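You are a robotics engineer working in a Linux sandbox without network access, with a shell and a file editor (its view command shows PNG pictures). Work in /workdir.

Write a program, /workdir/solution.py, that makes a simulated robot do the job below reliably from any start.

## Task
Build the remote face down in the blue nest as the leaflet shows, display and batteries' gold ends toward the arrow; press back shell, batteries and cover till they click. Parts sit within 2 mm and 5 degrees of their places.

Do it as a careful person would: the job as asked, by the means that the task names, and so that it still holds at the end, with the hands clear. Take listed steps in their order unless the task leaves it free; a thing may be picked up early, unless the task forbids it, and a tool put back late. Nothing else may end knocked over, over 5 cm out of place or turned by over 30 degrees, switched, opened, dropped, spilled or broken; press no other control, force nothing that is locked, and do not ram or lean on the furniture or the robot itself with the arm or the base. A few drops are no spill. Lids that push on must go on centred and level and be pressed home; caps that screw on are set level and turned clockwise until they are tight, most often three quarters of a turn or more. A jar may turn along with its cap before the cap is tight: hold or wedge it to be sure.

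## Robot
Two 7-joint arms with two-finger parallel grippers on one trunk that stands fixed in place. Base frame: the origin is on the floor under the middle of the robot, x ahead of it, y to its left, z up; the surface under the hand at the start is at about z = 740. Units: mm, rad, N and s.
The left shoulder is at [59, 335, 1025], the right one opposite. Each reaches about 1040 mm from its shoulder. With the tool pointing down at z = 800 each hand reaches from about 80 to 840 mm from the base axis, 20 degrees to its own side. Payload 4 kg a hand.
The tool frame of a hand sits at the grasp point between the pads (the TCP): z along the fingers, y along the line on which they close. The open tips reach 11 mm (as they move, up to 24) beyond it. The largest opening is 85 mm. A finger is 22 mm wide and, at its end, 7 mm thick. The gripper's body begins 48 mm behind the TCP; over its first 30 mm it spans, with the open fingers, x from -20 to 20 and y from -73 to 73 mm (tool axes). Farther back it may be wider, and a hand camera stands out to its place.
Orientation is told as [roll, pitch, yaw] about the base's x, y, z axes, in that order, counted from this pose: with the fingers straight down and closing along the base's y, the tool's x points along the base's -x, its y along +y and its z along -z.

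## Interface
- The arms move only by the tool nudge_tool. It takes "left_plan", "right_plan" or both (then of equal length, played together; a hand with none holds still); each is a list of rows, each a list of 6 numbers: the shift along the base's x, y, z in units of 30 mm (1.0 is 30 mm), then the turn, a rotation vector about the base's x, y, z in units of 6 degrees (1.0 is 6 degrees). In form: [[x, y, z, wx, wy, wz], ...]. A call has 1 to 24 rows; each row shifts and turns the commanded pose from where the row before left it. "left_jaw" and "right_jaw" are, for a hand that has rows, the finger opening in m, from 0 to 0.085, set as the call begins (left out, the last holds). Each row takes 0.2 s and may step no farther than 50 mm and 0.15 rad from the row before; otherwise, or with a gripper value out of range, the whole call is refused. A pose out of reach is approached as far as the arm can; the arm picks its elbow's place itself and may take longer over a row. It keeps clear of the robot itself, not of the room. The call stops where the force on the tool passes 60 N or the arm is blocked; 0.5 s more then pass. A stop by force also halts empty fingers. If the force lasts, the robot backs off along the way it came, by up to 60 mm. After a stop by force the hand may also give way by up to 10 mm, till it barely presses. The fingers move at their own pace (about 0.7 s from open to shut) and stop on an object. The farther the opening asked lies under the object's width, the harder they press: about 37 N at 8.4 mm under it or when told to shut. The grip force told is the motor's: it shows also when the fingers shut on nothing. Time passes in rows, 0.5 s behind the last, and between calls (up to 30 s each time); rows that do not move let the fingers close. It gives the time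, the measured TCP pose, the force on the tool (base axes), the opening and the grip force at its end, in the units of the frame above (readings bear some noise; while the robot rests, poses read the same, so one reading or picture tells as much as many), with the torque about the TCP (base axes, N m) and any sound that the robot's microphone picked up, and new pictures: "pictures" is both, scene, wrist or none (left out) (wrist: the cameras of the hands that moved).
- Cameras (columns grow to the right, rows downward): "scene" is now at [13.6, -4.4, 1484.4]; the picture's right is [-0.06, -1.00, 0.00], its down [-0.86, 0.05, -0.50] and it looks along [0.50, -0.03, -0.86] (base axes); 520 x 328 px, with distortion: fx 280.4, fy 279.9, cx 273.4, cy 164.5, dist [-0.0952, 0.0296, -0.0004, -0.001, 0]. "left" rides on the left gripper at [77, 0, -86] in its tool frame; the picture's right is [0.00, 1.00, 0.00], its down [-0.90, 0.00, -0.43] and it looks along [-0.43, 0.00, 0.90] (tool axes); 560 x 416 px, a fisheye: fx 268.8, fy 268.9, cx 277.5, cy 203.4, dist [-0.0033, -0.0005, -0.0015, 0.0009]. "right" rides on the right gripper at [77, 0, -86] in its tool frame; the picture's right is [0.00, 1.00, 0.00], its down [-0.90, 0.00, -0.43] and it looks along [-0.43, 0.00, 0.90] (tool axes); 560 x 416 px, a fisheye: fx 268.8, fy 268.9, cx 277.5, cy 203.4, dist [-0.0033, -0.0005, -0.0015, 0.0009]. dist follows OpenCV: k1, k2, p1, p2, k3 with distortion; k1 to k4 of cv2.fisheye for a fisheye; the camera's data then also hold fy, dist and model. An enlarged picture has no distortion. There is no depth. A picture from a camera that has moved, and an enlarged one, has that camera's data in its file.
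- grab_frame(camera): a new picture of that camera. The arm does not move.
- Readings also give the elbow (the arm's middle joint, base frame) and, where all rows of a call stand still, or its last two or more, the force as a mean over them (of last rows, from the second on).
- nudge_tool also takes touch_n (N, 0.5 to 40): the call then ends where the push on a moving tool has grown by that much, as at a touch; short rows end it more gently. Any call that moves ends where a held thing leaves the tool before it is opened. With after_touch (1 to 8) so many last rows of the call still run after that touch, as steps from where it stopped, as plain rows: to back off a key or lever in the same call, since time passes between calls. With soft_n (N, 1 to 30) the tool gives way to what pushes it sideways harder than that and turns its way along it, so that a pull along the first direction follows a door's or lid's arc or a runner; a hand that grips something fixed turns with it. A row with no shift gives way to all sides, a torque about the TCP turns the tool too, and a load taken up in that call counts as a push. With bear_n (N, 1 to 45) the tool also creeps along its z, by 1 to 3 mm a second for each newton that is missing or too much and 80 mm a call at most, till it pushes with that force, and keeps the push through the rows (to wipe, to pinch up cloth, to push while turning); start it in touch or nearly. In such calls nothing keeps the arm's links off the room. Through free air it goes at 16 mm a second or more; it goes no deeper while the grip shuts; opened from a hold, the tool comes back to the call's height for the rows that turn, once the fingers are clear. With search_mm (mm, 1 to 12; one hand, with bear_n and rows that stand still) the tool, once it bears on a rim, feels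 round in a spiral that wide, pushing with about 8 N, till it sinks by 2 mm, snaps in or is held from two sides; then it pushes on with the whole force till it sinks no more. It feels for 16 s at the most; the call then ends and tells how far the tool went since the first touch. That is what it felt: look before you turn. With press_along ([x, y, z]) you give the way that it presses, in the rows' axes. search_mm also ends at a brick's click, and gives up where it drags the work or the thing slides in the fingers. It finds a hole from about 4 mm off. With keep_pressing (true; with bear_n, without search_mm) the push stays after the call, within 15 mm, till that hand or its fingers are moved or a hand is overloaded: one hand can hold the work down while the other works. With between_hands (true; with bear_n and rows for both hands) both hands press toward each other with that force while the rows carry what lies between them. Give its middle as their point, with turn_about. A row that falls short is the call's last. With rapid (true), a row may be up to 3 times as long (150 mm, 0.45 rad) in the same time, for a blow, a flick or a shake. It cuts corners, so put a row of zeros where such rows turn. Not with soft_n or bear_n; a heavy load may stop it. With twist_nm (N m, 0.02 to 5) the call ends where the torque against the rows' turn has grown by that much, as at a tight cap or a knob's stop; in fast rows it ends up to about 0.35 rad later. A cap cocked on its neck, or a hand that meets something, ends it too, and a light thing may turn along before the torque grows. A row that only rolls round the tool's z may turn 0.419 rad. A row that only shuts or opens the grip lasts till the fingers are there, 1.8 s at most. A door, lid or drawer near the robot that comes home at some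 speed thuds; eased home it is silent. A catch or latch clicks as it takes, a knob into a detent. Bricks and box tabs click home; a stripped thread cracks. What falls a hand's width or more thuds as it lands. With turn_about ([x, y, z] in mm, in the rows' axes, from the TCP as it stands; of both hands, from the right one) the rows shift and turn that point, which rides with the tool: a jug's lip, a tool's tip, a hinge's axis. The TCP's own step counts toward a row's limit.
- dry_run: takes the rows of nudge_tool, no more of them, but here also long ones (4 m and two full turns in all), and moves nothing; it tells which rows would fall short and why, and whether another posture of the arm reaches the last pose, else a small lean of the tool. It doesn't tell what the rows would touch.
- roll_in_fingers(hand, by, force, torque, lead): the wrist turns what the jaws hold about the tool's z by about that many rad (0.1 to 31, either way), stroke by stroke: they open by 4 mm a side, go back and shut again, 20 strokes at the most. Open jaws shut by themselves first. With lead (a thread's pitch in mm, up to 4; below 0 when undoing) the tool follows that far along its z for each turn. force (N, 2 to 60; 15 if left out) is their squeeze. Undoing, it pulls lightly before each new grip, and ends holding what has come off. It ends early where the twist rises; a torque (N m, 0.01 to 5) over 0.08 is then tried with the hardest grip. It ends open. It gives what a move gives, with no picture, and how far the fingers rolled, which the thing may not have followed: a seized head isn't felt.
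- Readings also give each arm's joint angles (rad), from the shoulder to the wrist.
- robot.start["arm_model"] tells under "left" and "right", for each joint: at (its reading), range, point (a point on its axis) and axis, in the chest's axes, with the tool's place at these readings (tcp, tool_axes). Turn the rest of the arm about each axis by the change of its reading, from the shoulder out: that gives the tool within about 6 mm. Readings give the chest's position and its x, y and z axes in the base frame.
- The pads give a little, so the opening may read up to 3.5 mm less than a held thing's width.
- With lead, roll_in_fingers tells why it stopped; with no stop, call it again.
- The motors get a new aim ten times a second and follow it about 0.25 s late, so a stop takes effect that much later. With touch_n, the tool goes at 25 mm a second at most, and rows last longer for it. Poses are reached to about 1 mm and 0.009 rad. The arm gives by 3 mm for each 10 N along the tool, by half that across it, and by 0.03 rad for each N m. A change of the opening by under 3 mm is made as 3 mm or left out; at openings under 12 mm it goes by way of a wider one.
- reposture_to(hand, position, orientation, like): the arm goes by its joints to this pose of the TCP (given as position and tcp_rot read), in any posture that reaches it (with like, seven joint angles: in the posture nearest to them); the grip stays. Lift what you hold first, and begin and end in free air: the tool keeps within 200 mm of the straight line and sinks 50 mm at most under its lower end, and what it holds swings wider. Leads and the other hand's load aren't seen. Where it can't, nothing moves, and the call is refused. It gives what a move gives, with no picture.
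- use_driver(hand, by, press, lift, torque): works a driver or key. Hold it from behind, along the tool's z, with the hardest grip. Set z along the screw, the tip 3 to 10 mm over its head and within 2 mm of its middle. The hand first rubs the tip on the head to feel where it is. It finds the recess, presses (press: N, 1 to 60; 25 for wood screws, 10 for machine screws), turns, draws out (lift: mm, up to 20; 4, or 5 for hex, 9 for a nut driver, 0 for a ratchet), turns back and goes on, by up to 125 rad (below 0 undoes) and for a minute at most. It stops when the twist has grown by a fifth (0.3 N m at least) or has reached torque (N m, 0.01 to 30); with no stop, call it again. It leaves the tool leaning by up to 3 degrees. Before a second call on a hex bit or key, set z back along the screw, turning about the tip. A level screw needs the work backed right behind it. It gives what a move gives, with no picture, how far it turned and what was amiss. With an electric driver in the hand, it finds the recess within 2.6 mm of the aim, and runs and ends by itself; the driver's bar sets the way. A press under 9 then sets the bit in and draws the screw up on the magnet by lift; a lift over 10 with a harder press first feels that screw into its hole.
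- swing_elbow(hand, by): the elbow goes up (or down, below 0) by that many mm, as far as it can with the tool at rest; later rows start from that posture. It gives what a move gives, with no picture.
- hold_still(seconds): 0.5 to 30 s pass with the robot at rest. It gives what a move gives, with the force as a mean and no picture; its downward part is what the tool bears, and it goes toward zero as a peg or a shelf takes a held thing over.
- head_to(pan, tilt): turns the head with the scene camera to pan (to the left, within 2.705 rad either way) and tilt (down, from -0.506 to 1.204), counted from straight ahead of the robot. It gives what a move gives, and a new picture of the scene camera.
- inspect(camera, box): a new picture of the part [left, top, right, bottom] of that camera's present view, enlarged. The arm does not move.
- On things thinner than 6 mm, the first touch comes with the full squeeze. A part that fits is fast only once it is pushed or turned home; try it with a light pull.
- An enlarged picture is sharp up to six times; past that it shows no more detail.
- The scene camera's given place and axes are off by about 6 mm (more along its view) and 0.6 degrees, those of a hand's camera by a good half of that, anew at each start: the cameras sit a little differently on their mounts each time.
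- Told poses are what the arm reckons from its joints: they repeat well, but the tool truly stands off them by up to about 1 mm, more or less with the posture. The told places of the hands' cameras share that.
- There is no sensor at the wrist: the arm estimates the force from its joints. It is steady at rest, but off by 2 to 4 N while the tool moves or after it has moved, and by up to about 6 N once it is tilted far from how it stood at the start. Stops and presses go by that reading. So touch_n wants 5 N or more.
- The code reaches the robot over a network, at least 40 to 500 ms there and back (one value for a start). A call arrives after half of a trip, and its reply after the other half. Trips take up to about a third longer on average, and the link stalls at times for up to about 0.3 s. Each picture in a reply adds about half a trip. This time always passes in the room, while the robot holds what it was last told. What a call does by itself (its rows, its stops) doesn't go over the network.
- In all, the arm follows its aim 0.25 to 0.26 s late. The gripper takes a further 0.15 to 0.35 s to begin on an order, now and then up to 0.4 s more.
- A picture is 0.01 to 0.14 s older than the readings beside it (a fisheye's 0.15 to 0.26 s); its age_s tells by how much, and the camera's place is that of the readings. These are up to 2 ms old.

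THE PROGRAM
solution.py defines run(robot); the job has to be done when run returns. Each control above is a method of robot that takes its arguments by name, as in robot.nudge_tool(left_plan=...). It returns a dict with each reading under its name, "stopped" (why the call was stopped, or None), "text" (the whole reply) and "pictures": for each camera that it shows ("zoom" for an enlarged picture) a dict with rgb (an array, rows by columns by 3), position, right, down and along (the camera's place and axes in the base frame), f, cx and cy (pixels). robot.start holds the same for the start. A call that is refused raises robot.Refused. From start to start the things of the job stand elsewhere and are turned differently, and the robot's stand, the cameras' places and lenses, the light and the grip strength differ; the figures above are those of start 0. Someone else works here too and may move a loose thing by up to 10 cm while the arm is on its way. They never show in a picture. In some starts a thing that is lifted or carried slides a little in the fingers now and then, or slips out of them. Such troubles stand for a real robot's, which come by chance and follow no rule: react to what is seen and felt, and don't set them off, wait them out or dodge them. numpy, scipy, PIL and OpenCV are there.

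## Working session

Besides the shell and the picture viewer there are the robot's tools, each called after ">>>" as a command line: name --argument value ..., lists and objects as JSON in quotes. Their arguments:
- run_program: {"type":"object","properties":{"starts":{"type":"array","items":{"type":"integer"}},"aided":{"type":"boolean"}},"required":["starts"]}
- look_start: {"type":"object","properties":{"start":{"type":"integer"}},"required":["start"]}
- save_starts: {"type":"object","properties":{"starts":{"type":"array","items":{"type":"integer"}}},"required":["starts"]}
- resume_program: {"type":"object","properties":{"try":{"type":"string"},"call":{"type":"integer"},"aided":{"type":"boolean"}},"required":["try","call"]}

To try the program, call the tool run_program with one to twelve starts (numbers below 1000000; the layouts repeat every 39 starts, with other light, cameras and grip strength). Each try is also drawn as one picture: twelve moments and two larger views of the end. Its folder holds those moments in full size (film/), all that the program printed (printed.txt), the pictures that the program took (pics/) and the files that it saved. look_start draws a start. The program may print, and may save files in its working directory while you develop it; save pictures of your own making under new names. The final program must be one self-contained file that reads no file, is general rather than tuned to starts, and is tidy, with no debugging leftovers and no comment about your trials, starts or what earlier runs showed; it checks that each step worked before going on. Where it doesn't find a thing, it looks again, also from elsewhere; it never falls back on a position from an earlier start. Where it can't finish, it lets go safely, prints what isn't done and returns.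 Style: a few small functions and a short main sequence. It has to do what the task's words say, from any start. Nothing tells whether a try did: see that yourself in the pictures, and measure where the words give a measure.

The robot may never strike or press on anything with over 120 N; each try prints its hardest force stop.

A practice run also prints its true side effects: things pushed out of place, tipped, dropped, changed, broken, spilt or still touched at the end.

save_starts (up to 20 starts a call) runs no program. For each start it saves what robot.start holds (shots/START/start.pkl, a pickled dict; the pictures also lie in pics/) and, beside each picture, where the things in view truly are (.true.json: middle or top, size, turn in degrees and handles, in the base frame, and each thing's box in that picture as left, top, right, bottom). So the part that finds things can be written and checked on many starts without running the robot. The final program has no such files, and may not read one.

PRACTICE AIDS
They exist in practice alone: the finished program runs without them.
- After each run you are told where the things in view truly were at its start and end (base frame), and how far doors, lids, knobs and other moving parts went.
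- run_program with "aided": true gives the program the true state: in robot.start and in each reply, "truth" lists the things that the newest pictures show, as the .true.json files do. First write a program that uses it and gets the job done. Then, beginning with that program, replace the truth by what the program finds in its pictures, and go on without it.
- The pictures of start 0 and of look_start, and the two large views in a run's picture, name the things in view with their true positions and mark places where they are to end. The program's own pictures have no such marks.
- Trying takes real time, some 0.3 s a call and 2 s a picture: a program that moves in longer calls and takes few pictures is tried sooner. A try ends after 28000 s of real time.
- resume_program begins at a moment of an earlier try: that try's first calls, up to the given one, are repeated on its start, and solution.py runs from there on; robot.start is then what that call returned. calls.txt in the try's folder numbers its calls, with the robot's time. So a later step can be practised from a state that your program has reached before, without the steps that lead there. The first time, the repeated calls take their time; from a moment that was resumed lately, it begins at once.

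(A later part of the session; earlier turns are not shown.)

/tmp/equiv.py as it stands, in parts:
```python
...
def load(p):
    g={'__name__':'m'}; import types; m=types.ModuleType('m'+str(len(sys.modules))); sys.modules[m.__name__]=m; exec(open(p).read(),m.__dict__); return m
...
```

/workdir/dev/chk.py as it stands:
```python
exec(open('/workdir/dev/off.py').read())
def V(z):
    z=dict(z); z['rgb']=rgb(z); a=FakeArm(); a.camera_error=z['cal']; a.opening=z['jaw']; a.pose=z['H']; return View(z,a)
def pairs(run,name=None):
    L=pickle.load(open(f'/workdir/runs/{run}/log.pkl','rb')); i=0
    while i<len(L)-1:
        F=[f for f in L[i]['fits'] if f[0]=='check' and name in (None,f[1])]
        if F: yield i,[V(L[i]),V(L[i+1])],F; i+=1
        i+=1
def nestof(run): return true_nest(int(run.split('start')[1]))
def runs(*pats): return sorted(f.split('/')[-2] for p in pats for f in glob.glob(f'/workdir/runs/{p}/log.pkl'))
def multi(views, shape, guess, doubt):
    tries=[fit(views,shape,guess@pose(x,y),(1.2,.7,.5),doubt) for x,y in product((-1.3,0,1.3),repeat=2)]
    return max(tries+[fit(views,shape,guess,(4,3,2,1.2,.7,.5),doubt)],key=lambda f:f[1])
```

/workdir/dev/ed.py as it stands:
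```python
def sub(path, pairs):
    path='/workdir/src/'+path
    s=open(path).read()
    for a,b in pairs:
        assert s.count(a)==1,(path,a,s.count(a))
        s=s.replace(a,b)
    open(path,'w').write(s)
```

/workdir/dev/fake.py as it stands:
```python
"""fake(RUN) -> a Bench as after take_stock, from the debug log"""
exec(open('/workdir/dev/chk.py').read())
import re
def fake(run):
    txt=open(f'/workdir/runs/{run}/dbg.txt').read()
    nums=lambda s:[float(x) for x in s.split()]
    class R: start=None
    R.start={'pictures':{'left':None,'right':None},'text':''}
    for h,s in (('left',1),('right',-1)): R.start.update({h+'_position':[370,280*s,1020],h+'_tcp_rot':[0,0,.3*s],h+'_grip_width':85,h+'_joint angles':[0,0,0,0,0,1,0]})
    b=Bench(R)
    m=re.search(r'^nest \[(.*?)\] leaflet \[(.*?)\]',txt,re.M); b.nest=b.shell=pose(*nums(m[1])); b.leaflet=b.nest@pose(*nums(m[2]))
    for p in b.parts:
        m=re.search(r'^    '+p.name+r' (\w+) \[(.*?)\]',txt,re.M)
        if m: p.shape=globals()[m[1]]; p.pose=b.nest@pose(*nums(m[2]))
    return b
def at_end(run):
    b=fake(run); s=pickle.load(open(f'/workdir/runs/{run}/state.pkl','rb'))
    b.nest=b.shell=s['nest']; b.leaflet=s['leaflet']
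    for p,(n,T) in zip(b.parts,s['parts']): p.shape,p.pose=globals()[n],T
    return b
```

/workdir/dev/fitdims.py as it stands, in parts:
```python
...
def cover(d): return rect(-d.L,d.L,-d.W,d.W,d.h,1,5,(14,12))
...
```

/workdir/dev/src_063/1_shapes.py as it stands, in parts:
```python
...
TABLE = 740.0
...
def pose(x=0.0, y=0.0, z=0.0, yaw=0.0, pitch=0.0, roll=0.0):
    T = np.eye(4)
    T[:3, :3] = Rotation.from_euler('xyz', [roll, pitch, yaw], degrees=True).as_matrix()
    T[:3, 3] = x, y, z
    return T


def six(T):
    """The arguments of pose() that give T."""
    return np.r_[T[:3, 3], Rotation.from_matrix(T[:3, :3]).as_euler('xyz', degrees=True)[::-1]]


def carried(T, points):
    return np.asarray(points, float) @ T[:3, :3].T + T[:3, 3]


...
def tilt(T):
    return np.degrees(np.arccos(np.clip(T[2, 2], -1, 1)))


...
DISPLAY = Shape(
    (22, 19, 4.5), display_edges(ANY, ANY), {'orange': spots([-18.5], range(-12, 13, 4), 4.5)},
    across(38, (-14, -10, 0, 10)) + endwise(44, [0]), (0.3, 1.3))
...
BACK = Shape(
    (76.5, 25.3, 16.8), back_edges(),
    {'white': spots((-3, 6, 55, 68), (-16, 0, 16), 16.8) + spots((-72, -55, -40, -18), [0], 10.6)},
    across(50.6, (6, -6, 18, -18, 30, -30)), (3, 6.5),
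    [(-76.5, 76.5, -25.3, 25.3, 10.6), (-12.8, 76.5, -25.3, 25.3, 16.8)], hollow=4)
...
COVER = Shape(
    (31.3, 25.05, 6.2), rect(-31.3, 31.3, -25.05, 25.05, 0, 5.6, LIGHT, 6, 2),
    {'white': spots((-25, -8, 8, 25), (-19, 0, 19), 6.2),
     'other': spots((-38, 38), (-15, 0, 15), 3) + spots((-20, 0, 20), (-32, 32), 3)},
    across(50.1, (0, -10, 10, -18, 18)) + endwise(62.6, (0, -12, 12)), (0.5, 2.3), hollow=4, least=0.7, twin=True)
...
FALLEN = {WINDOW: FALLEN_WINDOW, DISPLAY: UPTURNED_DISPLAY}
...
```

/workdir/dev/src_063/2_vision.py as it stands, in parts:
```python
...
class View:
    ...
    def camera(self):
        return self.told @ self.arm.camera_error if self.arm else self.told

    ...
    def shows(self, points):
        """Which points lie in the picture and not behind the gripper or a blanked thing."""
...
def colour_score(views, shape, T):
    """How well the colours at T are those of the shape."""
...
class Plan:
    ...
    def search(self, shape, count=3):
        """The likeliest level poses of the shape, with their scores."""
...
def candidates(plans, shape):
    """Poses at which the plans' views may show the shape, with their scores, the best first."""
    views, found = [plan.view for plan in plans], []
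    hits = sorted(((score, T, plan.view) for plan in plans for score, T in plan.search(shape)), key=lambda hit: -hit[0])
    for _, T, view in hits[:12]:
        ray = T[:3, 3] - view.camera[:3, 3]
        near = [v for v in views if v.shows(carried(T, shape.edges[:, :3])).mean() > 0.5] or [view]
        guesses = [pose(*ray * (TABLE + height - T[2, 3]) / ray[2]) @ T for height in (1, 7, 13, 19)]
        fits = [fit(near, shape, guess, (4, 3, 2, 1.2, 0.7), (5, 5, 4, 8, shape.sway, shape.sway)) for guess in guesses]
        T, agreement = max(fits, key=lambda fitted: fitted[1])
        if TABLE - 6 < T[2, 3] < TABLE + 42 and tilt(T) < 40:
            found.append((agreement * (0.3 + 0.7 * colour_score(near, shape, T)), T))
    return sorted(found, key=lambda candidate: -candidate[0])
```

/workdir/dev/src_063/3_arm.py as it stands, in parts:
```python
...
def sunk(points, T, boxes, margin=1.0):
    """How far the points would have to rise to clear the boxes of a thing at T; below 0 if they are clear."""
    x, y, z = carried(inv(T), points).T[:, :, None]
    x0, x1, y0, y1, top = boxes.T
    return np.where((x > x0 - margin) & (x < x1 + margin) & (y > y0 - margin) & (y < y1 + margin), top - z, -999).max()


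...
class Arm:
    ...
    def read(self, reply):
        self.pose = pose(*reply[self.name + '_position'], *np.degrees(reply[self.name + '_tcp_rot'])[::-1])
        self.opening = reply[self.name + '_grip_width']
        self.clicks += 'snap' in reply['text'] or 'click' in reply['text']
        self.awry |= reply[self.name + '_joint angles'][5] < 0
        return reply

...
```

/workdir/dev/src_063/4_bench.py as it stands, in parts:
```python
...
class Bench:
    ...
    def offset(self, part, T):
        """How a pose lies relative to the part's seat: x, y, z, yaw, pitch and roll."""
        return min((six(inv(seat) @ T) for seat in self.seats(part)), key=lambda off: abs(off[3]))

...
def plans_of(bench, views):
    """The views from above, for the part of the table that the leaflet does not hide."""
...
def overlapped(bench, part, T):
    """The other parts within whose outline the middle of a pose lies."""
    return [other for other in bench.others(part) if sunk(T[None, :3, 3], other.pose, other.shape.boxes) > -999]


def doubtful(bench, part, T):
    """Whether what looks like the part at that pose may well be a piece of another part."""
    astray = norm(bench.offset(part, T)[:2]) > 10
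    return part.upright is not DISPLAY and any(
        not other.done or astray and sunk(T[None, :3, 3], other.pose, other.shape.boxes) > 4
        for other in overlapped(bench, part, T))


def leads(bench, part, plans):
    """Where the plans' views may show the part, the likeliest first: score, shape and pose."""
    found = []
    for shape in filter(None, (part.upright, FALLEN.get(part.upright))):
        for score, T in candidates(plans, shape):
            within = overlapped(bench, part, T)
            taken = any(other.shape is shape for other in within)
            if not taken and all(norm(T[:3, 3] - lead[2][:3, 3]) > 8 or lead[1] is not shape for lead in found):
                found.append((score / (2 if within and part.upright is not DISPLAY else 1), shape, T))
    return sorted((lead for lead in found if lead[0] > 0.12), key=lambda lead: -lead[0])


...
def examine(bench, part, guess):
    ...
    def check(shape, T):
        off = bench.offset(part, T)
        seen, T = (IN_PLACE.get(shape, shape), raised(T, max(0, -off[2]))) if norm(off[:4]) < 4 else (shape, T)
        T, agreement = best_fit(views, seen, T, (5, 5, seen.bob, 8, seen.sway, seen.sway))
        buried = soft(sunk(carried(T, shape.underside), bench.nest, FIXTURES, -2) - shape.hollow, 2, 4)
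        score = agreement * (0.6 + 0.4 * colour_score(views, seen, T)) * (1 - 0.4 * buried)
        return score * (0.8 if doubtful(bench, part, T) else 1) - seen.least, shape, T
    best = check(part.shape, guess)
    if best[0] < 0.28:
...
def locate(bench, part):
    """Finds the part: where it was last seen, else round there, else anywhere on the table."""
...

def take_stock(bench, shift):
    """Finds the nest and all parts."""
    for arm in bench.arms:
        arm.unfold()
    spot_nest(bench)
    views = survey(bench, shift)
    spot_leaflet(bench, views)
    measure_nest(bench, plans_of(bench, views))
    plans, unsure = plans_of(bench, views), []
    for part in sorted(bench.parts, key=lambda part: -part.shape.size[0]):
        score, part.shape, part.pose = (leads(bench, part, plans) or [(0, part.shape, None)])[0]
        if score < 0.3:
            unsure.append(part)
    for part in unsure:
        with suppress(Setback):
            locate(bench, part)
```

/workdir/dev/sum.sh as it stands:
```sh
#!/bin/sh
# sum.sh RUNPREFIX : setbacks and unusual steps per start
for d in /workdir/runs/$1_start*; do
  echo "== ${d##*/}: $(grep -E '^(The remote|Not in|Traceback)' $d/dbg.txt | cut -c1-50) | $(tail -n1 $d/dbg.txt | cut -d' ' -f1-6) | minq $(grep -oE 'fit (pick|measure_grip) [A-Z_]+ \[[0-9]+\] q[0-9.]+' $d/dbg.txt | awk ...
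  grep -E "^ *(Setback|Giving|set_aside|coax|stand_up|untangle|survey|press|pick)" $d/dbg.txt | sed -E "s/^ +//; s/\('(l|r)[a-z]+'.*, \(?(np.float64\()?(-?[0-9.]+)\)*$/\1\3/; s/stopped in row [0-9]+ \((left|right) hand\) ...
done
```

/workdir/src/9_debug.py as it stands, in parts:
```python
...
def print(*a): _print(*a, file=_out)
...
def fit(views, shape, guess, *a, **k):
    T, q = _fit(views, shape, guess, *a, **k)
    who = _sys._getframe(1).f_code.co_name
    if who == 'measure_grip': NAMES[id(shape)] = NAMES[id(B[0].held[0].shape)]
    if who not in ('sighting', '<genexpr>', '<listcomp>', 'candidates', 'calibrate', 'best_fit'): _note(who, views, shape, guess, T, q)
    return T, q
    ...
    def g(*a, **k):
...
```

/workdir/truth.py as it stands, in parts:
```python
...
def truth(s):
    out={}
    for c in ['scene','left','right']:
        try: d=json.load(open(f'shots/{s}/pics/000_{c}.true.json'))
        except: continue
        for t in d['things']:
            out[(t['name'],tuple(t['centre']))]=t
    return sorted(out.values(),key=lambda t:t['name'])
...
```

```bash
cd /workdir && cat > dev/t_rank.py <<'EOF'
exec(open('/workdir/dev/fake.py').read())
import os
R=[r for r in runs('03[7-9]_*','04[01]_*','05[2789]_*','060_*','064_*')]
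R=R[int(sys.argv[1])::2]
out={}
for run in R:
    try:
        L=pickle.load(open(f'runs/{run}/log.pkl','rb')); b=fake(run)
        txt=open(f'runs/{run}/dbg.txt').read()
        m=re.search(r'^nest .*? \[array\(\[(.*?)\]\), array\(\[(.*?)\]\)\]',txt,re.M)
        cal=[pose(*map(float,g.split(','))) for g in m.groups()]
    except Exception as e: print(run,'skip',e); continue
    vs=[]
    for z in L[:8]:
        z=dict(z); z['cal']=cal[z['hand']=='right']; v=V(z); v.name=z['hand']; vs.append(v)
    plans=plans_of(b,vs); res={}
    for nm in ('FRONT','BACK','BOARD','KEYPAD','COVER','BATTERY','DISPLAY','UPTURNED_DISPLAY','WINDOW','FALLEN_WINDOW'):
        shape=globals()[nm]; res[nm]=[]
        hits=sorted(((s,T,p.view) for p in plans for s,T in p.search(shape)),key=lambda h:-h[0])
        for s,T,view in hits[:12]:
            ray=T[:3,3]-view.camera[:3,3]; rec={'search':s}
            near=[v for v in vs if v.shows(carried(T,shape.edges[:,:3])).mean()>0.5] or [view]
            guesses=[pose(*ray*(TABLE+h-T[2,3])/ray[2])@T for h in (1,7,13,19)]
            for key,nv in (('all',near),('arm',[v for v in near if v.name==view.name] or [view])):
                F,q=max((fit(nv,shape,g,(4,3,2,1.2,0.7),(5,5,4,8,shape.sway,shape.sway)) for g in guesses),key=lambda f:f[1])
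                each=[fit([v],shape,F,(1.5,0.7),(1,1,0.1,0.5,0.1,0.1))[1] for v in nv]
                rec[key]=dict(T=F,q=q,each=np.mean(each),col=colour_score(nv,shape,F),n=len(nv))
            res[nm].append(rec)
    out[run]=dict(nest=b.nest,res=res); print(run,flush=True)
pickle.dump(out,open(f'/tmp/rank{sys.argv[1]}.pkl','wb'))
EOF
(OMP_NUM_THREADS=1 python dev/t_rank.py 0 > /tmp/r0.txt 2>&1 &) ; time OMP_NUM_THREADS=1 python dev/t_rank.py 1 > /tmp/r1.txt 2>&1; tail -3 /tmp/r0.txt /tmp/r1.txt
```

```text
Still running in the background as job /tmp/bash_jobs.1000/acdec570e31c (pid 17168).
```

```bash
cd /workdir && sleep 20; tail -n3 /tmp/r0.txt; tail -n3 /tmp/r1.txt; grep -c . /tmp/r0.txt /tmp/r1.txt; grep skip /tmp/r?.txt | head; ls -la /tmp/rank?.pkl; pgrep -f t_rank
```

```text
064_start170
064_start179
064_start195
064_start172
064_start188
064_start203
/tmp/r0.txt:38
/tmp/r1.txt:38
-rw-r--r-- 1 agent agent 2187828 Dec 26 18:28 /tmp/rank0.pkl
-rw-r--r-- 1 agent agent 2176140 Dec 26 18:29 /tmp/rank1.pkl
```

```bash
cd /workdir && cat > dev/t_rank2.py <<'EOF'
exec(open('/workdir/dev/fake.py').read())
D={}
for i in (0,1): D.update(pickle.load(open(f'/tmp/rank{i}.pkl','rb')))
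TN={'FRONT':'front shell','BACK':'back shell','BOARD':'circuit board','KEYPAD':'rubber keypad','COVER':'battery cover','BATTERY':'small battery','DISPLAY':'display','WINDOW':'infrared window'}
def evaluate(name,key,qk,ghost):
    rows=[]
    for run,d in sorted(D.items()):
        b=fake(run); tr=truth(int(run.split('start')[1])%39)
        for p in b.parts: p.pose=None; p.shape=p.upright
        for part in sorted(b.parts,key=lambda p:-p.shape.size[0]):
            found=[]
            for shape in filter(None,(part.upright,FALLEN.get(part.upright))):
                nm=[k for k in d['res'] if globals()[k] is shape][0]
                c=[(r[key][qk]*(0.3+0.7*r[key]['col']),r[key]['T']) for r in d['res'][nm] if TABLE-6<r[key]['T'][2,3]<TABLE+42 and tilt(r[key]['T'])<40]
                for s,T in sorted(c,key=lambda x:-x[0]):
                    within=overlapped(b,part,T)
                    if any(o.shape is shape for o in within): continue
                    mid=carried(T,[[0,0,shape.size[2]/2]])
                    if ghost and part.upright is not DISPLAY and any(sunk(mid,o.pose,o.shape.boxes)>2.5 and carried(inv(o.pose),mid)[0,2]>2.5 for o in within): continue
                    found.append((s/(2 if within and part.upright is not DISPLAY else 1),shape,T))
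            found.sort(key=lambda f:-f[0])
            nm=[k for k in TN if globals()[k] is part.upright][0]
            P=[t['centre'] for t in tr if t['name']==TN[nm]]
            ok=lambda T:any(norm(T[:2,3]-c[:2])<7 for c in P)
            if found: _,part.shape,part.pose=found[0]
            if not P or (nm=='BATTERY' and len(P)<2): continue
            t=max([s for s,_,T in found if ok(T)],default=0); f=max([s for s,_,T in found if not ok(T) and all(norm(T[:2,3]-c[:2])>15 for c in P)],default=0)
            rows.append((t-f,t,f,run,nm))
    rows.sort()
    print('==',name,'n',len(rows),'neg',sum(r[0]<=0 for r in rows),'<.1',sum(r[0]<.1 for r in rows),'<.2',sum(r[0]<.2 for r in rows),'true<.3',sum(r[1]<.3 for r in rows),'false>.3',sum(r[2]>.3 for r in rows))
    for r in rows[:9]: print('   %.2f %.2f %.2f %s %s'%r)
evaluate('now','all','q',0)
evaluate('ghost','all','q',1)
evaluate('arm','arm','q',1)
evaluate('each','all','each',1)
evaluate('arm each','arm','each',1)
EOF
python dev/t_rank2.py
```

```text
== now n 683 neg 2 <.1 23 <.2 96 true<.3 2 false>.3 113
   -0.05 0.36 0.41 064_start179 COVER
   -0.01 0.30 0.32 040_start34 DISPLAY
   0.02 0.50 0.48 064_start188 DISPLAY
   0.02 0.41 0.38 052_start7 FRONT
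   0.03 0.50 0.47 060_start149 DISPLAY
   0.04 0.31 0.27 058_start74 DISPLAY
   0.04 0.29 0.25 052_start23 BOARD
   0.04 0.42 0.38 060_start140 COVER
   0.05 0.38 0.33 060_start140 BOARD
== ghost n 683 neg 2 <.1 22 <.2 95 true<.3 2 false>.3 111
   -0.02 0.36 0.38 064_start179 COVER
   -0.01 0.30 0.32 040_start34 DISPLAY
   0.02 0.50 0.48 064_start188 DISPLAY
   0.02 0.41 0.38 052_start7 FRONT
   0.03 0.50 0.47 060_start149 DISPLAY
   0.04 0.31 0.27 058_start74 DISPLAY
   0.04 0.29 0.25 052_start23 BOARD
   0.05 0.38 0.33 060_start140 BOARD
   0.05 0.46 0.41 052_start23 COVER
== arm n 683 neg 3 <.1 24 <.2 81 true<.3 2 false>.3 180
   -0.12 0.68 0.80 039_start13 BATTERY
   -0.08 0.30 0.38 040_start34 DISPLAY
   -0.07 0.68 0.74 039_start21 BATTERY
   0.00 0.75 0.74 039_start21 BATTERY
   0.02 0.50 0.48 064_start188 DISPLAY
   0.02 0.41 0.38 052_start7 FRONT
   0.03 0.50 0.47 060_start149 DISPLAY
   0.04 0.29 0.25 052_start23 BOARD
   0.05 0.65 0.60 059_start56 BOARD
== each n 683 neg 1 <.1 9 <.2 37 true<.3 0 false>.3 194
   -0.01 0.50 0.52 064_start188 DISPLAY
   0.03 0.52 0.49 060_start149 DISPLAY
   0.04 0.37 0.33 058_start74 DISPLAY
   0.04 0.40 0.36 040_start34 DISPLAY
   0.05 0.36 0.31 037_start5 DISPLAY
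   0.06 0.35 0.29 039_start13 DISPLAY
   0.08 0.32 0.24 059_start54 DISPLAY
   0.08 0.41 0.32 060_start131 DISPLAY
   0.09 0.41 0.32 057_start92 DISPLAY
== arm each n 683 neg 4 <.1 12 <.2 36 true<.3 0 false>.3 226
   -0.07 0.72 0.79 039_start13 BATTERY
   -0.05 0.69 0.74 039_start21 BATTERY
   -0.05 0.40 0.45 040_start34 DISPLAY
   -0.01 0.50 0.52 064_start188 DISPLAY
   0.03 0.52 0.49 060_start149 DISPLAY
   0.05 0.79 0.74 039_start21 BATTERY
   0.05 0.36 0.31 037_start5 DISPLAY
   0.06 0.35 0.29 039_start13 DISPLAY
   0.08 0.32 0.24 059_start54 DISPLAY
```

```bash
cd /workdir && cat > dev/t_rank3.py <<'EOF'
exec(open('/workdir/dev/fake.py').read())
D={}
for i in (0,1): D.update(pickle.load(open(f'/tmp/rank{i}.pkl','rb')))
for run in ('064_start188','060_start149','058_start74','040_start34','037_start5','039_start13'):
    d=D[run]; tr=truth(int(run.split('start')[1])%39); print(run,[(t['name'][:8],(np.array(t['centre'][:2])-d['nest'][:2,3]).round().tolist()) for t in tr if t['name'][:3] in ('dis','fro','bat','bac','rub')])
    for nm in ('DISPLAY','UPTURNED_DISPLAY'):
        c=sorted([(r['all']['each']*(0.3+0.7*r['all']['col']),r) for r in d['res'][nm]],key=lambda x:-x[0]); seen=[]
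        for s,r in c:
            a=r['all']; x=six(inv(d['nest'])@a['T']).round()
            if s>0.2 and all(norm(x[:2]-y[:2])>8 for y in seen): seen.append(x); print('   ',nm[:4],'%.2f search %.2f q %.2f each %.2f col %.2f n %d'%(s,r['search'],a['q'],a['each'],a['col'],a['n']),x)
EOF
python dev/t_rank3.py
```

```text
064_start188 [('back she', [-15.0, -94.0]), ('battery ', [-197.0, -228.0]), ('display', [50.0, 215.0]), ('front sh', [22.0, 207.0]), ('rubber k', [-87.0, 56.0])]
    DISP 0.52 search 1.29 q 0.47 each 0.52 col 1.00 n 4 [ 16. 215.  -2. 180.   5.   3.]
    DISP 0.50 search 1.47 q 0.49 each 0.50 col 1.00 n 4 [ 50. 214.  -1.  -1.   1.  -2.]
    DISP 0.29 search 1.08 q 0.35 each 0.36 col 0.73 n 4 [  12.  205.    4. -179.    4.   -4.]
060_start149 [('back she', [-15.0, -94.0]), ('battery ', [-197.0, -228.0]), ('display', [50.0, 215.0]), ('front sh', [22.0, 207.0]), ('rubber k', [-87.0, 56.0])]
    DISP 0.52 search 1.48 q 0.50 each 0.52 col 1.00 n 4 [ 50. 215.  -0.  -0.   2.  -2.]
    DISP 0.49 search 1.30 q 0.47 each 0.49 col 1.00 n 4 [ 15. 215.  -2. 179.   6.   2.]
    DISP 0.26 search 1.07 q 0.30 each 0.32 col 0.72 n 4 [   9.  204.    8. -176.    4.   -7.]
058_start74 [('back she', [-61.0, -150.0]), ('battery ', [83.0, -418.0]), ('display', [50.0, 215.0]), ('front sh', [3.0, 108.0]), ('rubber k', [-192.0, 25.0])]
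    DISP 0.37 search 1.49 q 0.28 each 0.37 col 1.00 n 5 [ 49. 214.  -1.   0.   4.  -3.]
    DISP 0.28 search 1.02 q 0.24 each 0.28 col 1.00 n 5 [  14.  215.   -2. -180.    7.    0.]
    UPTU 0.33 search 1.00 q 0.37 each 0.45 col 0.63 n 4 [-34.  80.  -2. 136.   0.   9.]
    UPTU 0.24 search 0.79 q 0.29 each 0.39 col 0.44 n 4 [-41.  73.  -1. 136.  -2.  -2.]
    UPTU 0.22 search 1.07 q 0.34 each 0.49 col 0.21 n 5 [ 51. 214.  -2.  87.   5.  -3.]
    UPTU 0.20 search 0.78 q 0.24 each 0.34 col 0.40 n 4 [-29.  64.  -6. 134. -13.   3.]
040_start34 [('back she', [40.0, -120.0]), ('battery ', [-201.0, -345.0]), ('display', [50.0, 215.0]), ('front sh', [-166.0, 38.0]), ('rubber k', [-205.0, 210.0])]
    DISP 0.40 search 0.85 q 0.30 each 0.40 col 1.00 n 4 [ 49. 214.   0.   0.   4.  -0.]
    DISP 0.26 search 0.93 q 0.17 each 0.26 col 1.00 n 4 [ 15. 216.  -4. 178.  10.   7.]
    UPTU 0.36 search 0.97 q 0.48 each 0.54 col 0.51 n 4 [-121.   43.   -7.   88.    9.    4.]
    UPTU 0.30 search 0.96 q 0.40 each 0.46 col 0.50 n 4 [-121.   31.   -8.   89.    3.   -1.]
037_start5 [('back she', [-186.0, 22.0]), ('battery ', [31.0, -187.0]), ('display', [50.0, 216.0]), ('front sh', [-44.0, 423.0]), ('rubber k', [11.0, 3.0])]
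    DISP 0.36 search 0.92 q 0.22 each 0.36 col 1.00 n 4 [ 51. 213.  -3.  -4.   0.  -1.]
    DISP 0.31 search 1.12 q 0.24 each 0.31 col 1.00 n 4 [  14.  211.   -0. -179.    8.   -3.]
    UPTU 0.25 search 0.88 q 0.30 each 0.32 col 0.71 n 4 [ -5. 214.  -4.  58.  13.  -4.]
039_start13 [('back she', [-144.0, -63.0]), ('battery ', [3.0, -428.0]), ('display', [47.0, 212.0]), ('front sh', [36.0, 111.0]), ('rubber k', [-96.0, 128.0])]
    DISP 0.35 search 0.90 q 0.39 each 0.35 col 1.00 n 4 [ 48. 212.  -1. -10.   6.  -0.]
    DISP 0.29 search 0.98 q 0.18 each 0.29 col 1.00 n 4 [ 14. 217.  -3. 172.  12.  -4.]
    UPTU 0.22 search 0.64 q 0.23 each 0.30 col 0.61 n 4 [-117.  257.   -4.    7.   -9.  -20.]
```

```bash
cd /workdir && dev/sum.sh 064 2500 | grep -A1 "start170\|start195\|start203\|start172"; cut -c1-200 runs/064_start170/dbg.txt | grep -v "fit drift\|fit sighting" | grep -n "=> display\|=> circuit\|^pick\|^slide\|=> infra\|=> back\|^press\|check DISPLAY" | tail -40
```

```text
== 064_start170: The remote is built. | cpu 67 MB 432 pictures 166 | minq q0.39 measure_grip COVER
set_aside(battery) battery:l-0.1 front:l-0.2 untangle(circuit) set_aside(circuit) circuit:l-0.2 set_aside(keypad) keypad:l-0.2 set_aside(circuit) circuit:l-0.1 set_aside(circuit) circuit:l0.0 stand_up(display) set_aside(display) display:l0.3 stand_up(display) set_aside(display) display:l2.9 stand_up(display) display:l15.6 display:l0.7 keypad:l-0.2 infrared:l3.7 circuit:l0.1 circuit:l0.5 back:l0.2 press(back) first:r0.8 press(first) second:r0.9 press(second) battery:l-0.1 press(battery) 
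--
== 064_start172: The remote is built. | cpu 60 MB 429 pictures 155 | minq q0.71 measure_grip BATTERY
untangle(front) set_aside(front) front:l0.4 set_aside(front) front:l1.9 set_aside(front) front:l0.2 set_aside(front) front:l36.2 set_aside(keypad) keypad:l-0.1 front:l2.6 <the grip on the front shell missed> front:l1.4 display:l1.6 keypad:l0.0 infrared:l0.6 circuit:l-0.3 back:l0.2 press(back) first:r0.3 press(first) second:r0.4 press(second) battery:r0.6 press(battery) 
--
== 064_start195: The remote is built. | cpu 83 MB 431 pictures 179 | minq q0.07 pick FRONT
untangle(front) set_aside(front) front:l-0.2 set_aside(front) front:r-0.0 <right !the held thing left the tool> set_aside(front) front:r-0.0 set_aside(front) front:r0.6 <the front shell has moved> set_aside(front) front:l1.8 <the front shell has moved> untangle(front) set_aside(front) front:r1.7 set_aside(front) front:r1.7 untangle(front) set_aside(front) front:r2.1 front:r1.9 display:r1.9 keypad:l-0.1 infrared:r1.5 circuit:l-0.3 circuit:l0.3 circuit:l0.1 back:r0.5 press(back) first:r0.6 press(first) second:r0.2 press(second) battery:r10.7 press(battery) 
--
== 064_start203: The remote is built. | cpu 51 MB 428 pictures 132 | minq q0.73 measure_grip BATTERY
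front:l-0.2 untangle(circuit) set_aside(circuit) circuit:l-0.0 set_aside(back) back:r0.1 set_aside(circuit) circuit:r0.1 display:l0.9 <the display cannot be set in as it is held> set_aside(display) display:l0.4 keypad:l-0.2 infrared:r0.2 circuit:l0.2 back:r0.0 press(back) first:r0.2 press(first) second:r0.3 press(second) battery:r0.2 press(battery) 
152:      => circuit board BOARD [-108.1  -66.2  -11.6   -9.7    0.4    0.5] 
153:      fit check DISPLAY [58, 59] q0.96 [-140.1  -37.1  -12.   163.1   -0.4   -0. ] d [ 0.6 -0.9 -1.   0.   0.5  0.2]
169:      => circuit board BOARD [-117.8  -60.8  -12.6  -16.2   -0.3   -0.1] 
170:      fit check DISPLAY [62, 63] q0.08 [-146.2  -28.1  -15.3  158.7   -0.     0.3] d [ 0.  -0.2 -1.7  2.1 -0.4 -0.2]
174:      => display UPTURNED_DISPLAY [-126.4   30.   -12.3   14.7    0.8    0. ] 
187:      => display UPTURNED_DISPLAY [-199.6   65.   -12.1   89.6    1.    -2. ] 
199:      => display UPTURNED_DISPLAY [-163.3   30.1  -12.3   89.6    0.4   -0.1] 
208:      fit check DISPLAY [73, 74] q0.23 [-162.6   28.5  -11.5   89.2    0.3   -0.4] d [-1.6 -0.8  0.8 -0.4 -0.1 -0.3]
209:      fit check DISPLAY [73, 74] q0.96 [-162.8   12.4  -11.3   89.2   -0.2   -0.3] d [ 0.   0.  -0.  -0.   0.1  0. ]
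210:      fit check DISPLAY [73, 74] q0.61 [-163.3  -23.2  -15.3  -90.8   13.3    0.1] d [-0.3 -0.1 -1.1 -0.3  3.6 -0.4]
211:      => display DISPLAY [-162.8   12.4  -11.3   89.2   -0.2   -0.3] 
212:pick display ('left', array([-12.3,  -0. ,  24.4,  -0. , -12. ,  -0. ]), 38, np.float64(0.7))
225:      fit check DISPLAY [78, 79] q0.93 [45.2  1.2  2.2 -0.  -0.5  1.7] d [-0.4  1.4  1.5  0.  -0.5  1.7]
226:      => display DISPLAY [44.9  1.3  2.2  0.2 -0.3  1.7] off [-0.8  0.7  1.5  0.2 -0.3  1.7]
227:slide display 
232:      fit check DISPLAY [80, 81] q0.94 [46.  -0.6  0.5 -0.5 -0.5 -0.1] d [ 0.3 -1.2 -0.2 -0.5 -0.5 -0.1]
233:      => display DISPLAY [45.7 -0.2  0.5 -0.2 -0.6 -0. ] off [-0.1 -0.3 -0.2 -0.2 -0.6 -0. ]
237:pick keypad ('left', array([ 0.,  0., 23., -0.,  0., -0.]), 42.5, np.float64(-0.2))
254:      => infrared window WINDOW [  -3.  -250.4   -6.3    4.3   -1.2    1.2] 
255:pick infrared window ('left', array([ -4.6,   0. ,  30.8,   0. , -32. ,   0. ]), 18, np.float64(3.7))
287:      => infrared window WINDOW [72.7 -0.4  2.1 -0.7 -0.4  0.3] off [ 0.1 -0.6  0.1 -0.6 -0.4  0.3]
290:      => circuit board BOARD [-117.7  -60.8  -12.   -16.3   -0.1   -0.1] 
292:      fit check DISPLAY [98, 99] q0.92 [45.6 -0.8  0.9 -0.5  0.3 -0.1] d [-0.1 -0.6  0.2 -0.3  0.8 -0.1]
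301:pick circuit board ('left', array([ 4.6,  0. , 29. ,  0. ,  0. , -0. ]), 8, np.float64(0.1))
317:      => circuit board BOARD [-2.3  0.1  6.1  0.1  1.3  0.3] off [-1.5 -0.5  1.1  0.   1.3  0.3]
320:      => back shell BACK [-194.4 -175.6  -11.9  -57.5    0.3    0.5] 
334:      => circuit board BOARD [-2.3  0.   6.4  0.   1.1  0.2] off [-1.6 -0.6  1.4 -0.   1.1  0.2]
335:pick circuit board ('left', array([  6. ,   0. ,  30.1,  -0. , -12. ,   0. ]), 8, np.float64(0.5))
351:      => circuit board BOARD [ 0.1  0.1  4.7  0.2  0.5 -0.2] off [ 1.1 -0.2 -0.3  0.1  0.5 -0.2]
354:      => back shell BACK [-194.4 -175.5  -11.7  -57.5    0.1    0.1] 
362:pick back shell ('left', array([ -6.,   0.,  24., 180.,   0.,   0.]), 50.6, np.float64(0.2))
375:      => back shell BACK [ 0.1 -0.1  5.8  0.4  0.1 -0.3] off [ 0.4 -0.3  1.2  0.3  0.1 -0.3]
376:press back shell 
381:      => back shell BACK [ 0.1  0.2  4.4  0.2  0.  -0.4] off [ 0.4 -0.  -0.2  0.2  0.  -0.4]
385:pick first battery ('right', array([-17.1,   0. ,  22.6,   0. , -12. ,  -0. ]), 10.5, np.float64(0.8))
404:press first battery 
415:pick second battery ('right', array([-17.1,   0. ,  22.6,   0. , -12. ,  -0. ]), 10.5, np.float64(0.9))
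432:press second battery 
451:pick battery cover ('left', array([ 0. ,  0. , 21.6, -0. ,  0. , -0. ]), 50.1, np.float64(-0.1))
465:press battery cover 
```

```bash
cd /workdir && cut -c1-200 runs/064_start170/dbg.txt | grep -v "fit drift\|fit sighting" | sed -n 288,384p
```

```text
locate circuit board 
      fit check BOARD [96, 97] q0.89 [-117.7  -60.8  -12.   -16.3   -0.1   -0.1] d [ 0.1 -0.   0.5 -0.   0.1 -0. ]
      => circuit board BOARD [-117.7  -60.8  -12.   -16.3   -0.1   -0.1] 
      fit follow_shell RIM [98, 99] q0.96 [ 0.1 -0.1 -0.1 -0.4 -0.2 -0. ] d [-0.3 -0.3  0.  -0.  -0.  -0. ]
      fit check DISPLAY [98, 99] q0.92 [45.6 -0.8  0.9 -0.5  0.3 -0.1] d [-0.1 -0.6  0.2 -0.3  0.8 -0.1]
      fit follow_shell RIM [100, 101] q0.94 [ 0.  -0.1  0.  -0.4 -0.1 -0. ] d [-0.  -0.   0.1 -0.   0.   0. ]
      fit follow_shell RIM [100, 101] q0.94 [ 0.  -0.1  0.  -0.4 -0.1  0.3] d [ 0.  -0.  -2.  -0.  -1.5  0.3]
      fit follow_shell RIM [100, 101] q0.94 [ 0.  -0.1  0.  -0.4 -0.2  0.3] d [-0.1 -0.  -2.  -0.   1.5  0.3]
      fit check KEYPAD [100, 101] q0.86 [-12.8  -0.2  -0.8  -0.2  -0.5   0.5] d [ 0.  -0.4  0.1 -0.3 -0.6  0.5]
      fit follow_shell RIM [102, 103] q0.95 [ 0.2 -0.  -0.3 -0.4 -0.1 -0. ] d [ 0.  0.  0.  0. -0.  0.]
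      fit follow_shell RIM [102, 103] q0.95 [ 0.2 -0.  -0.3 -0.4 -0.2  0.3] d [ 0.  -0.  -2.  -0.  -1.5  0.3]
      fit follow_shell RIM [102, 103] q0.95 [ 0.2 -0.  -0.3 -0.4 -0.2  0.3] d [-0.1 -0.  -2.  -0.   1.5  0.3]
      fit check WINDOW [102, 103] q0.82 [73.3 -0.8  1.9 -1.3 -0.5  0.3] d [ 0.6 -0.4 -0.2 -0.6 -0.1 -0.1]
pick circuit board ('left', array([ 4.6,  0. , 29. ,  0. ,  0. , -0. ]), 8, np.float64(0.1))
      fit pick BOARD [104] q0.94 [-117.6  -61.5  -12.   -16.1   -0.1   -0.1] d [ 0.4 -0.6 -0.   0.1  0.   0. ]
      mv l t1008 [-114.1  -63.    15.4  -16.1    0.     0.2] miss [-0.8 -0.3 -0.8] F [1.3, 2.6, 1.3] w 14.3 0.1   
      mv l t1010 [-113.   -63.1   15.9  -16.1    0.     0.2] miss  F [0.2, 1.4, 0.6] w 8.1 37.3   
insert  
      fit measure_grip BOARD [105] q0.94 [-0.4  0.4 30.9 -0.5  0.2 -0.1] d [ 0.4  0.3 -0.1 -0.2  0.2 -0. ]
      fit measure_grip BOARD [105] q0.93 [-0.4  0.5 30.8 -0.5  0.2 -0.6] d [ 0.4  0.3 -0.2 -0.2  0.2 -0.6]
      fit measure_grip BOARD [106] q0.91 [-0.3 -0.2 15.9 -0.5 -0.1 -0.2] d [ 0.3 -0.1 -0.1  0.1  0.2 -0. ]
      fit measure_grip BOARD [106] q0.85 [-0.7  0.5 17.2 -0.2  1.6  0.1] d [-0.1  0.5  1.2  0.3  1.9  0.2]
      mv l t1019 [ 3.1 -0.8 33.6  0.2 -0.3  0.2] miss [-0.1 -0.2  3.7] F [0.1, 3.3, 2.4] w 8.1 37.1 stopped in row 6 (left hand): the force on the tool changed by as much as was asked; the c  
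      mv l t1020 [ 3.1 -0.9 33.6  0.2 -0.3  0.7] miss  F [0.6, 1.2, 0.9] w 12.3 0.0   
locate circuit board 
      fit follow_shell RIM [107, 108] q0.95 [ 0.5  0.6 -0.3 -0.2 -0.1 -0. ] d [ 0.2  0.7 -0.3  0.1 -0.  -0. ]
      fit follow_shell RIM [107, 108] q0.95 [ 0.4  0.7 -0.4 -0.2 -0.3 -0.2] d [-0.1  0.  -2.1 -0.  -1.7 -0.2]
      fit follow_shell RIM [107, 108] q0.95 [ 0.4  0.7 -0.5 -0.2 -0.3 -0.2] d [-0.2  0.  -2.1 -0.   1.2 -0.2]
      fit check BOARD [107, 108] q0.97 [-2.   0.1  6.  -0.2  1.3  0.3] d [-1.1  0.5  1.   0.1  1.3  0.3]
      => circuit board BOARD [-2.3  0.1  6.1  0.1  1.3  0.3] off [-1.5 -0.5  1.1  0.   1.3  0.3]
locate back shell 
      fit check BACK [109, 110] q0.86 [-194.4 -175.6  -11.9  -57.5    0.3    0.5] d [ 0.3  0.2  0.7  0.2  0.3 -0.3]
      => back shell BACK [-194.4 -175.6  -11.9  -57.5    0.3    0.5] 
      fit follow_shell RIM [111, 112] q0.94 [ 0.5  0.4 -0.2 -0.2 -0.1 -0. ] d [ 0.  -0.  -0.2 -0.  -0.  -0. ]
      fit follow_shell RIM [111, 112] q0.95 [ 0.3  0.4 -0.4 -0.2 -0.3 -0.1] d [-0.1  0.  -2.1 -0.1 -1.7 -0.1]
      fit follow_shell RIM [111, 112] q0.95 [ 0.3  0.4 -0.4 -0.2 -0.4 -0.1] d [-0.2  0.  -2.1 -0.1  1.2 -0.1]
      fit check WINDOW [111, 112] q0.84 [73.  -0.3  2.  -0.6 -0.9  0.4] d [-0.2  0.2 -0.1  0.4 -0.5  0.2]
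      fit follow_shell RIM [113, 114] q0.95 [ 0.1  0.3  0.1 -0.2 -0.2 -0. ] d [-0.2 -0.3  0.1 -0.   0.   0. ]
      fit follow_shell RIM [113, 114] q0.95 [ 0.1  0.3  0.  -0.2 -0.2  0.5] d [ 0.1 -0.  -2.  -0.  -1.5  0.6]
      fit follow_shell RIM [113, 114] q0.95 [ 0.1  0.3  0.  -0.2 -0.2  0.5] d [-0.1 -0.  -2.  -0.   1.5  0.6]
      fit check BOARD [113, 114] q0.98 [-2.4 -0.2  6.6 -0.1  0.9  0.1] d [-0.1 -0.3  0.5 -0.2 -0.4 -0.2]
locate circuit board 
      fit follow_shell RIM [115, 116] q0.95 [ 0.6  0.4 -0.2 -0.2 -0.  -0. ] d [ 0.2  0.3 -0.2 -0.   0.  -0. ]
      fit follow_shell RIM [115, 116] q0.93 [ 0.6  0.6 -0.6 -0.2 -0.  -1.4] d [ 0.   0.2 -2.3 -0.  -1.5 -1.4]
      fit follow_shell RIM [115, 116] q0.93 [ 0.6  0.6 -0.5 -0.2 -0.1 -1.3] d [-0.1  0.2 -2.3 -0.   1.5 -1.3]
      fit check BOARD [115, 116] q0.89 [-2.  -0.1  6.4 -0.2  1.1  0.2] d [ 0.4  0.1 -0.4 -0.3 -0.   0.1]
      => circuit board BOARD [-2.3  0.   6.4  0.   1.1  0.2] off [-1.6 -0.6  1.4 -0.   1.1  0.2]
pick circuit board ('left', array([  6. ,   0. ,  30.1,  -0. , -12. ,   0. ]), 8, np.float64(0.5))
      fit pick BOARD [117] q0.78 [-1.5 -0.6  6.4 -0.1  1.1  0.2] d [ 0.8 -0.6  0.  -0.1  0.  -0. ]
      mv l t1074 [  5.3  -0.3  35.7   0.1 -10.9   0.1] miss [ 0.2  0.5 -0. ] F [1.2, 2.1, 2.2] w 14.0 0.0   
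      mv l t1076 [  5.3  -0.3  35.7   0.2 -10.9   0.1] miss  F [1.2, 2.1, 2.1] w 8.1 37.1   
insert  
      fit measure_grip BOARD [118] q0.97 [-0.4  0.5 30.6 -0.2  0.8  0.1] d [-0.2 -0.  -0.2  0.   0.6  0. ]
      fit measure_grip BOARD [118] q0.97 [-0.4  0.5 30.6 -0.2  0.8  0.2] d [-0.2 -0.  -0.3  0.   0.6  0.1]
      fit measure_grip BOARD [119] q0.87 [-0.4  0.3 15.6 -0.3  0.2  0.1] d [ 0.4 -0.2 -0.2 -0.2  0.1 -0. ]
      fit measure_grip BOARD [119] q0.83 [-0.2  0.3 15.3 -0.3  0.1 -0.2] d [ 0.6 -0.2 -0.4 -0.2 -0.  -0.3]
      mv l t1084 [  6.1   0.5  34.4   0.3 -12.9  -0.4] miss [0.4 0.  2.6] F [-1.8, 1.7, 4.9] w 8.1 36.8   
      mv l t1086 [  6.2   0.4  32.3   0.3 -12.9  -0.4] miss  F [-0.2, 0.9, 1.5] w 12.3 0.0   
locate circuit board 
      fit follow_shell RIM [120, 121] q0.92 [ 0.2  0.1 -0.1 -0.2  0.   0. ] d [-0.3 -0.2  0.   0.  -0.  -0. ]
      fit follow_shell RIM [120, 121] q0.92 [ 0.2  0.2 -0.1 -0.2 -0.1 -0.3] d [ 0.   0.  -2.   0.  -1.6 -0.3]
      fit follow_shell RIM [120, 121] q0.92 [ 0.2  0.2 -0.1 -0.2 -0.1 -0.3] d [-0.1  0.  -2.   0.   1.4 -0.4]
      fit check BOARD [120, 121] q0.99 [ 0.3 -0.1  4.6 -0.1  0.5 -0.1] d [ 0.3 -0.3 -0.4  0.   0.5 -0.1]
      => circuit board BOARD [ 0.1  0.1  4.7  0.2  0.5 -0.2] off [ 1.1 -0.2 -0.3  0.1  0.5 -0.2]
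locate back shell 
      fit check BACK [122, 123] q0.83 [-194.4 -175.5  -11.7  -57.5    0.1    0.1] d [-0.1  0.   0.2  0.  -0.2 -0.4]
      => back shell BACK [-194.4 -175.5  -11.7  -57.5    0.1    0.1] 
      fit follow_shell RIM [124, 125] q0.97 [-0.5  0.2 -0.1 -0.2 -0.2 -0. ] d [-0.3 -0.1  0.1 -0.   0.  -0. ]
      fit check WINDOW [124, 125] q0.65 [72.1 -0.4  2.1 -0.3 -0.9  0.6] d [-0.7 -0.5  0.2  0.2 -0.   0.1]
      fit check WINDOW [124, 125] q0.58 [ 72.5  -0.3   1.9 178.4  -0.3  -0.5] d [ 0.2  0.1 -0.1  0.5  0.   0. ]
      fit check FALLEN_WINDOW [124, 125] q0.34 [ 80.   13.5 -18.5  90.6   0.3  -0.7] d [ 0.7 -0.5 -2.1  3.8  0.1 -0.3]
      fit check FALLEN_WINDOW [124, 125] q0.48 [69.2 -0.3  9.  -1.  -0.1 -0. ] d [-0.6 -0.9  2.3 -0.6 -0.3 -0. ]
      fit follow_shell RIM [126, 127] q0.96 [-0.4  0.1 -0.2 -0.3 -0.2 -0. ] d [-0.1 -0.   0.1 -0.   0.   0. ]
      fit check BOARD [126, 127] q0.96 [-0.4 -0.   4.9 -0.1 -0.4  0.1] d [-0.6 -0.1 -0.2 -0.2 -0.9  0.2]
pick back shell ('left', array([ -6.,   0.,  24., 180.,   0.,   0.]), 50.6, np.float64(0.2))
      fit pick BACK [128] q0.84 [-194.4 -175.2  -11.8  -58.     0.     0.1] d [-0.2  0.1 -0.1 -0.6 -0.1  0. ]
      mv l t1132 [-197.1 -170.8   11.1  122.    -0.2    0. ] miss [ 0.6 -0.7 -0.4] F [1.4, 1.2, 0.3] w 57.1 0.0   
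      mv l t1135 [-197.2 -170.7   11.2  122.     0.1   -0.4] miss  F [0.9, 1.7, 1.1] w 50.4 17.2   
insert  
      fit measure_grip BACK [129] q0.80 [ 0.2  0.8 32.5 -0.3 -0.5 -0.4] d [ 0.4 -0.  -0.3 -0.3 -0.4 -0. ]
      fit measure_grip BACK [129] q0.84 [ 0.1  0.8 32.4 -0.3 -0.2 -0.4] d [ 0.3 -0.  -0.4 -0.3 -0.2 -0.1]
      fit measure_grip BACK [130] q0.81 [-0.5  0.3 16.8 -0.3  0.1  0.1] d [ 0.2  0.1 -0.1  0.1  0.2 -0. ]
      fit measure_grip BACK [130] q0.82 [-0.5  0.3 16.8 -0.3  0.1  0.1] d [ 0.2  0.1 -0.1  0.1  0.2  0. ]
      mv l t1144 [  -5.9   -0.5   28.6 -179.6    0.3   -0.5] miss [ 0.6 -0.1  1.9] F [0.3, 2.3, 1.9] w 50.4 17.1   
      mv l t1146 [  -6.1   -0.6   26.3 -179.6    0.3   -0.5] miss  F [0.6, 1.7, 1.6] w 56.0 0.0   
locate back shell 
      fit check BACK [131, 132] q0.87 [ 0.1  0.   5.4  0.1 -0.1 -0.3] d [ 0.9  0.1 -1.   0.3 -0.1 -0.3]
      => back shell BACK [ 0.1 -0.1  5.8  0.4  0.1 -0.3] off [ 0.4 -0.3  1.2  0.3  0.1 -0.3]
press back shell 
      mv l t1162 [   2.1   -0.4   46.7 -179.9   11.8    0.1] miss [ 0.5 -0.4 36.8] F [-1.4, 2.2, 3.8] w 0.0 27.5 stopped in row 18 (left hand): the force on the tool changed by as much as was asked; t
      mv l t1163 [   0.9    0.6   61.1 -179.9   12.3    0.1] miss [-0.7  0.6 -1.8] F [1.1, 2.3, 1.5] w 0.0 28.3   
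locate back shell 
      fit check BACK [133, 134] q0.86 [ 0.2  0.3  4.5 -0.  -0.1 -0.4] d [ 0.1  0.3 -0.1 -0.4 -0.1 -0.1]
      => back shell BACK [ 0.1  0.2  4.4  0.2  0.  -0.4] off [ 0.4 -0.  -0.2  0.2  0.  -0.4]
locate first battery 
      fit check BATTERY [135, 136] q0.90 [ -47.4 -290.8    5.     0.     0.1    0.2] d [-0.1 -0.4  0.4 -0.2 -0.   0.3]
      => first battery BATTERY [ -47.4 -290.8    5.     0.     0.1    0.2] 
```

```bash
cd /workdir && python - <<'EOF'
exec(open('dev/ed.py').read())
sub('2_vision.py',[
('''    """Poses at which the plans' views may show the shape, with their scores, the best first."""
''','''    """Poses at which the plans' views may show the shape, with their scores, the best first.
    As views from afar differ a little, each one has its own say on the edges."""
'''),
('''        T, agreement = max(fits, key=lambda fitted: fitted[1])
        if TABLE - 6 < T[2, 3] < TABLE + 42 and tilt(T) < 40:
''','''        T, _ = max(fits, key=lambda fitted: fitted[1])
        if TABLE - 6 < T[2, 3] < TABLE + 42 and tilt(T) < 40:
            agreement = np.mean([fit([v], shape, T, (1.5, 0.7), (1, 1, 0.1, 0.5, 0.1, 0.1))[1] for v in near])
''')])
sub('4_bench.py',[
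('''def doubtful(bench, part, T):
    """Whether what looks like the part at that pose may well be a piece of another part."""
    astray = norm(bench.offset(part, T)[:2]) > 10
    return part.upright is not DISPLAY and any(
        not other.done or astray and sunk(T[None, :3, 3], other.pose, other.shape.boxes) > 4
        for other in overlapped(bench, part, T))
''','''def trust(bench, part, T):
    """How likely it is that what looks like the part at that pose is not a piece of another part.
    Either end of the back shell looks much like the cover."""
    within = [] if part.upright is DISPLAY else overlapped(bench, part, T)
    inside = [other.shape for other in within if sunk(T[None, :3, 3], other.pose, other.shape.boxes) > 3.5]
    if part.shape is COVER and BACK in inside:
        return 0
    astray = norm(bench.offset(part, T)[:2]) > 10
    return 0.8 if inside and astray or not all(other.done for other in within) else 1
'''),
('''                found.append((score / (2 if within and part.upright is not DISPLAY else 1), shape, T))
''','''                found.append((score * trust(bench, part, T) ** 3, shape, T))
'''),
('''        return score * (0.8 if doubtful(bench, part, T) else 1) - seen.least, shape, T
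''','''        return score * trust(bench, part, T) - seen.least, shape, T
'''),
('''def take_stock(bench, shift):
    """Finds the nest and all parts."""
''','''def find_parts(bench, views):
    """Finds the loose parts in a survey, with a close look at those that do not stand out from their look-alikes."""
    plans, unsure = plans_of(bench, views), []
    for part in sorted((part for part in bench.parts if not part.done), key=lambda part: -part.shape.size[0]):
        (score, part.shape, part.pose), (rival, _, _), *_ = leads(bench, part, plans) + 2 * [(0.15, part.shape, None)]
        if score < rival + 0.2:
            unsure.append(part)
    for part in unsure:
        with suppress(Setback):
            locate(bench, part)


def take_stock(bench, shift):
    """Finds the nest and all parts."""
'''),
('''    plans, unsure = plans_of(bench, views), []
    for part in sorted(bench.parts, key=lambda part: -part.shape.size[0]):
        score, part.shape, part.pose = (leads(bench, part, plans) or [(0, part.shape, None)])[0]
        if score < 0.3:
            unsure.append(part)
    for part in unsure:
        with suppress(Setback):
            locate(bench, part)
''','''    find_parts(bench, views)
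''')])
EOF
grep -n "def leads" -A14 src/4_bench.py
```

```text
235:def leads(bench, part, plans):
236-    """Where the plans' views may show the part, the likeliest first: score, shape and pose."""
237-    found = []
238-    for shape in filter(None, (part.upright, FALLEN.get(part.upright))):
239-        for score, T in candidates(plans, shape):
240-            within = overlapped(bench, part, T)
241-            taken = any(other.shape is shape for other in within)
242-            if not taken and all(norm(T[:3, 3] - lead[2][:3, 3]) > 8 or lead[1] is not shape for lead in found):
243-                found.append((score * trust(bench, part, T) ** 3, shape, T))
244-    return sorted((lead for lead in found if lead[0] > 0.12), key=lambda lead: -lead[0])
245-
246-
247-def drift(bench, views):
248-    """What to apply to poses from these views so that the nest in them comes to lie on the known one."""
249-    return bench.nest @ inv(fit(views, NEST, bench.nest, (2, 1.2, 0.7, 0.5), (0.7, 0.7, 0.5, 0.2, 0.1, 0.1))[0])
```

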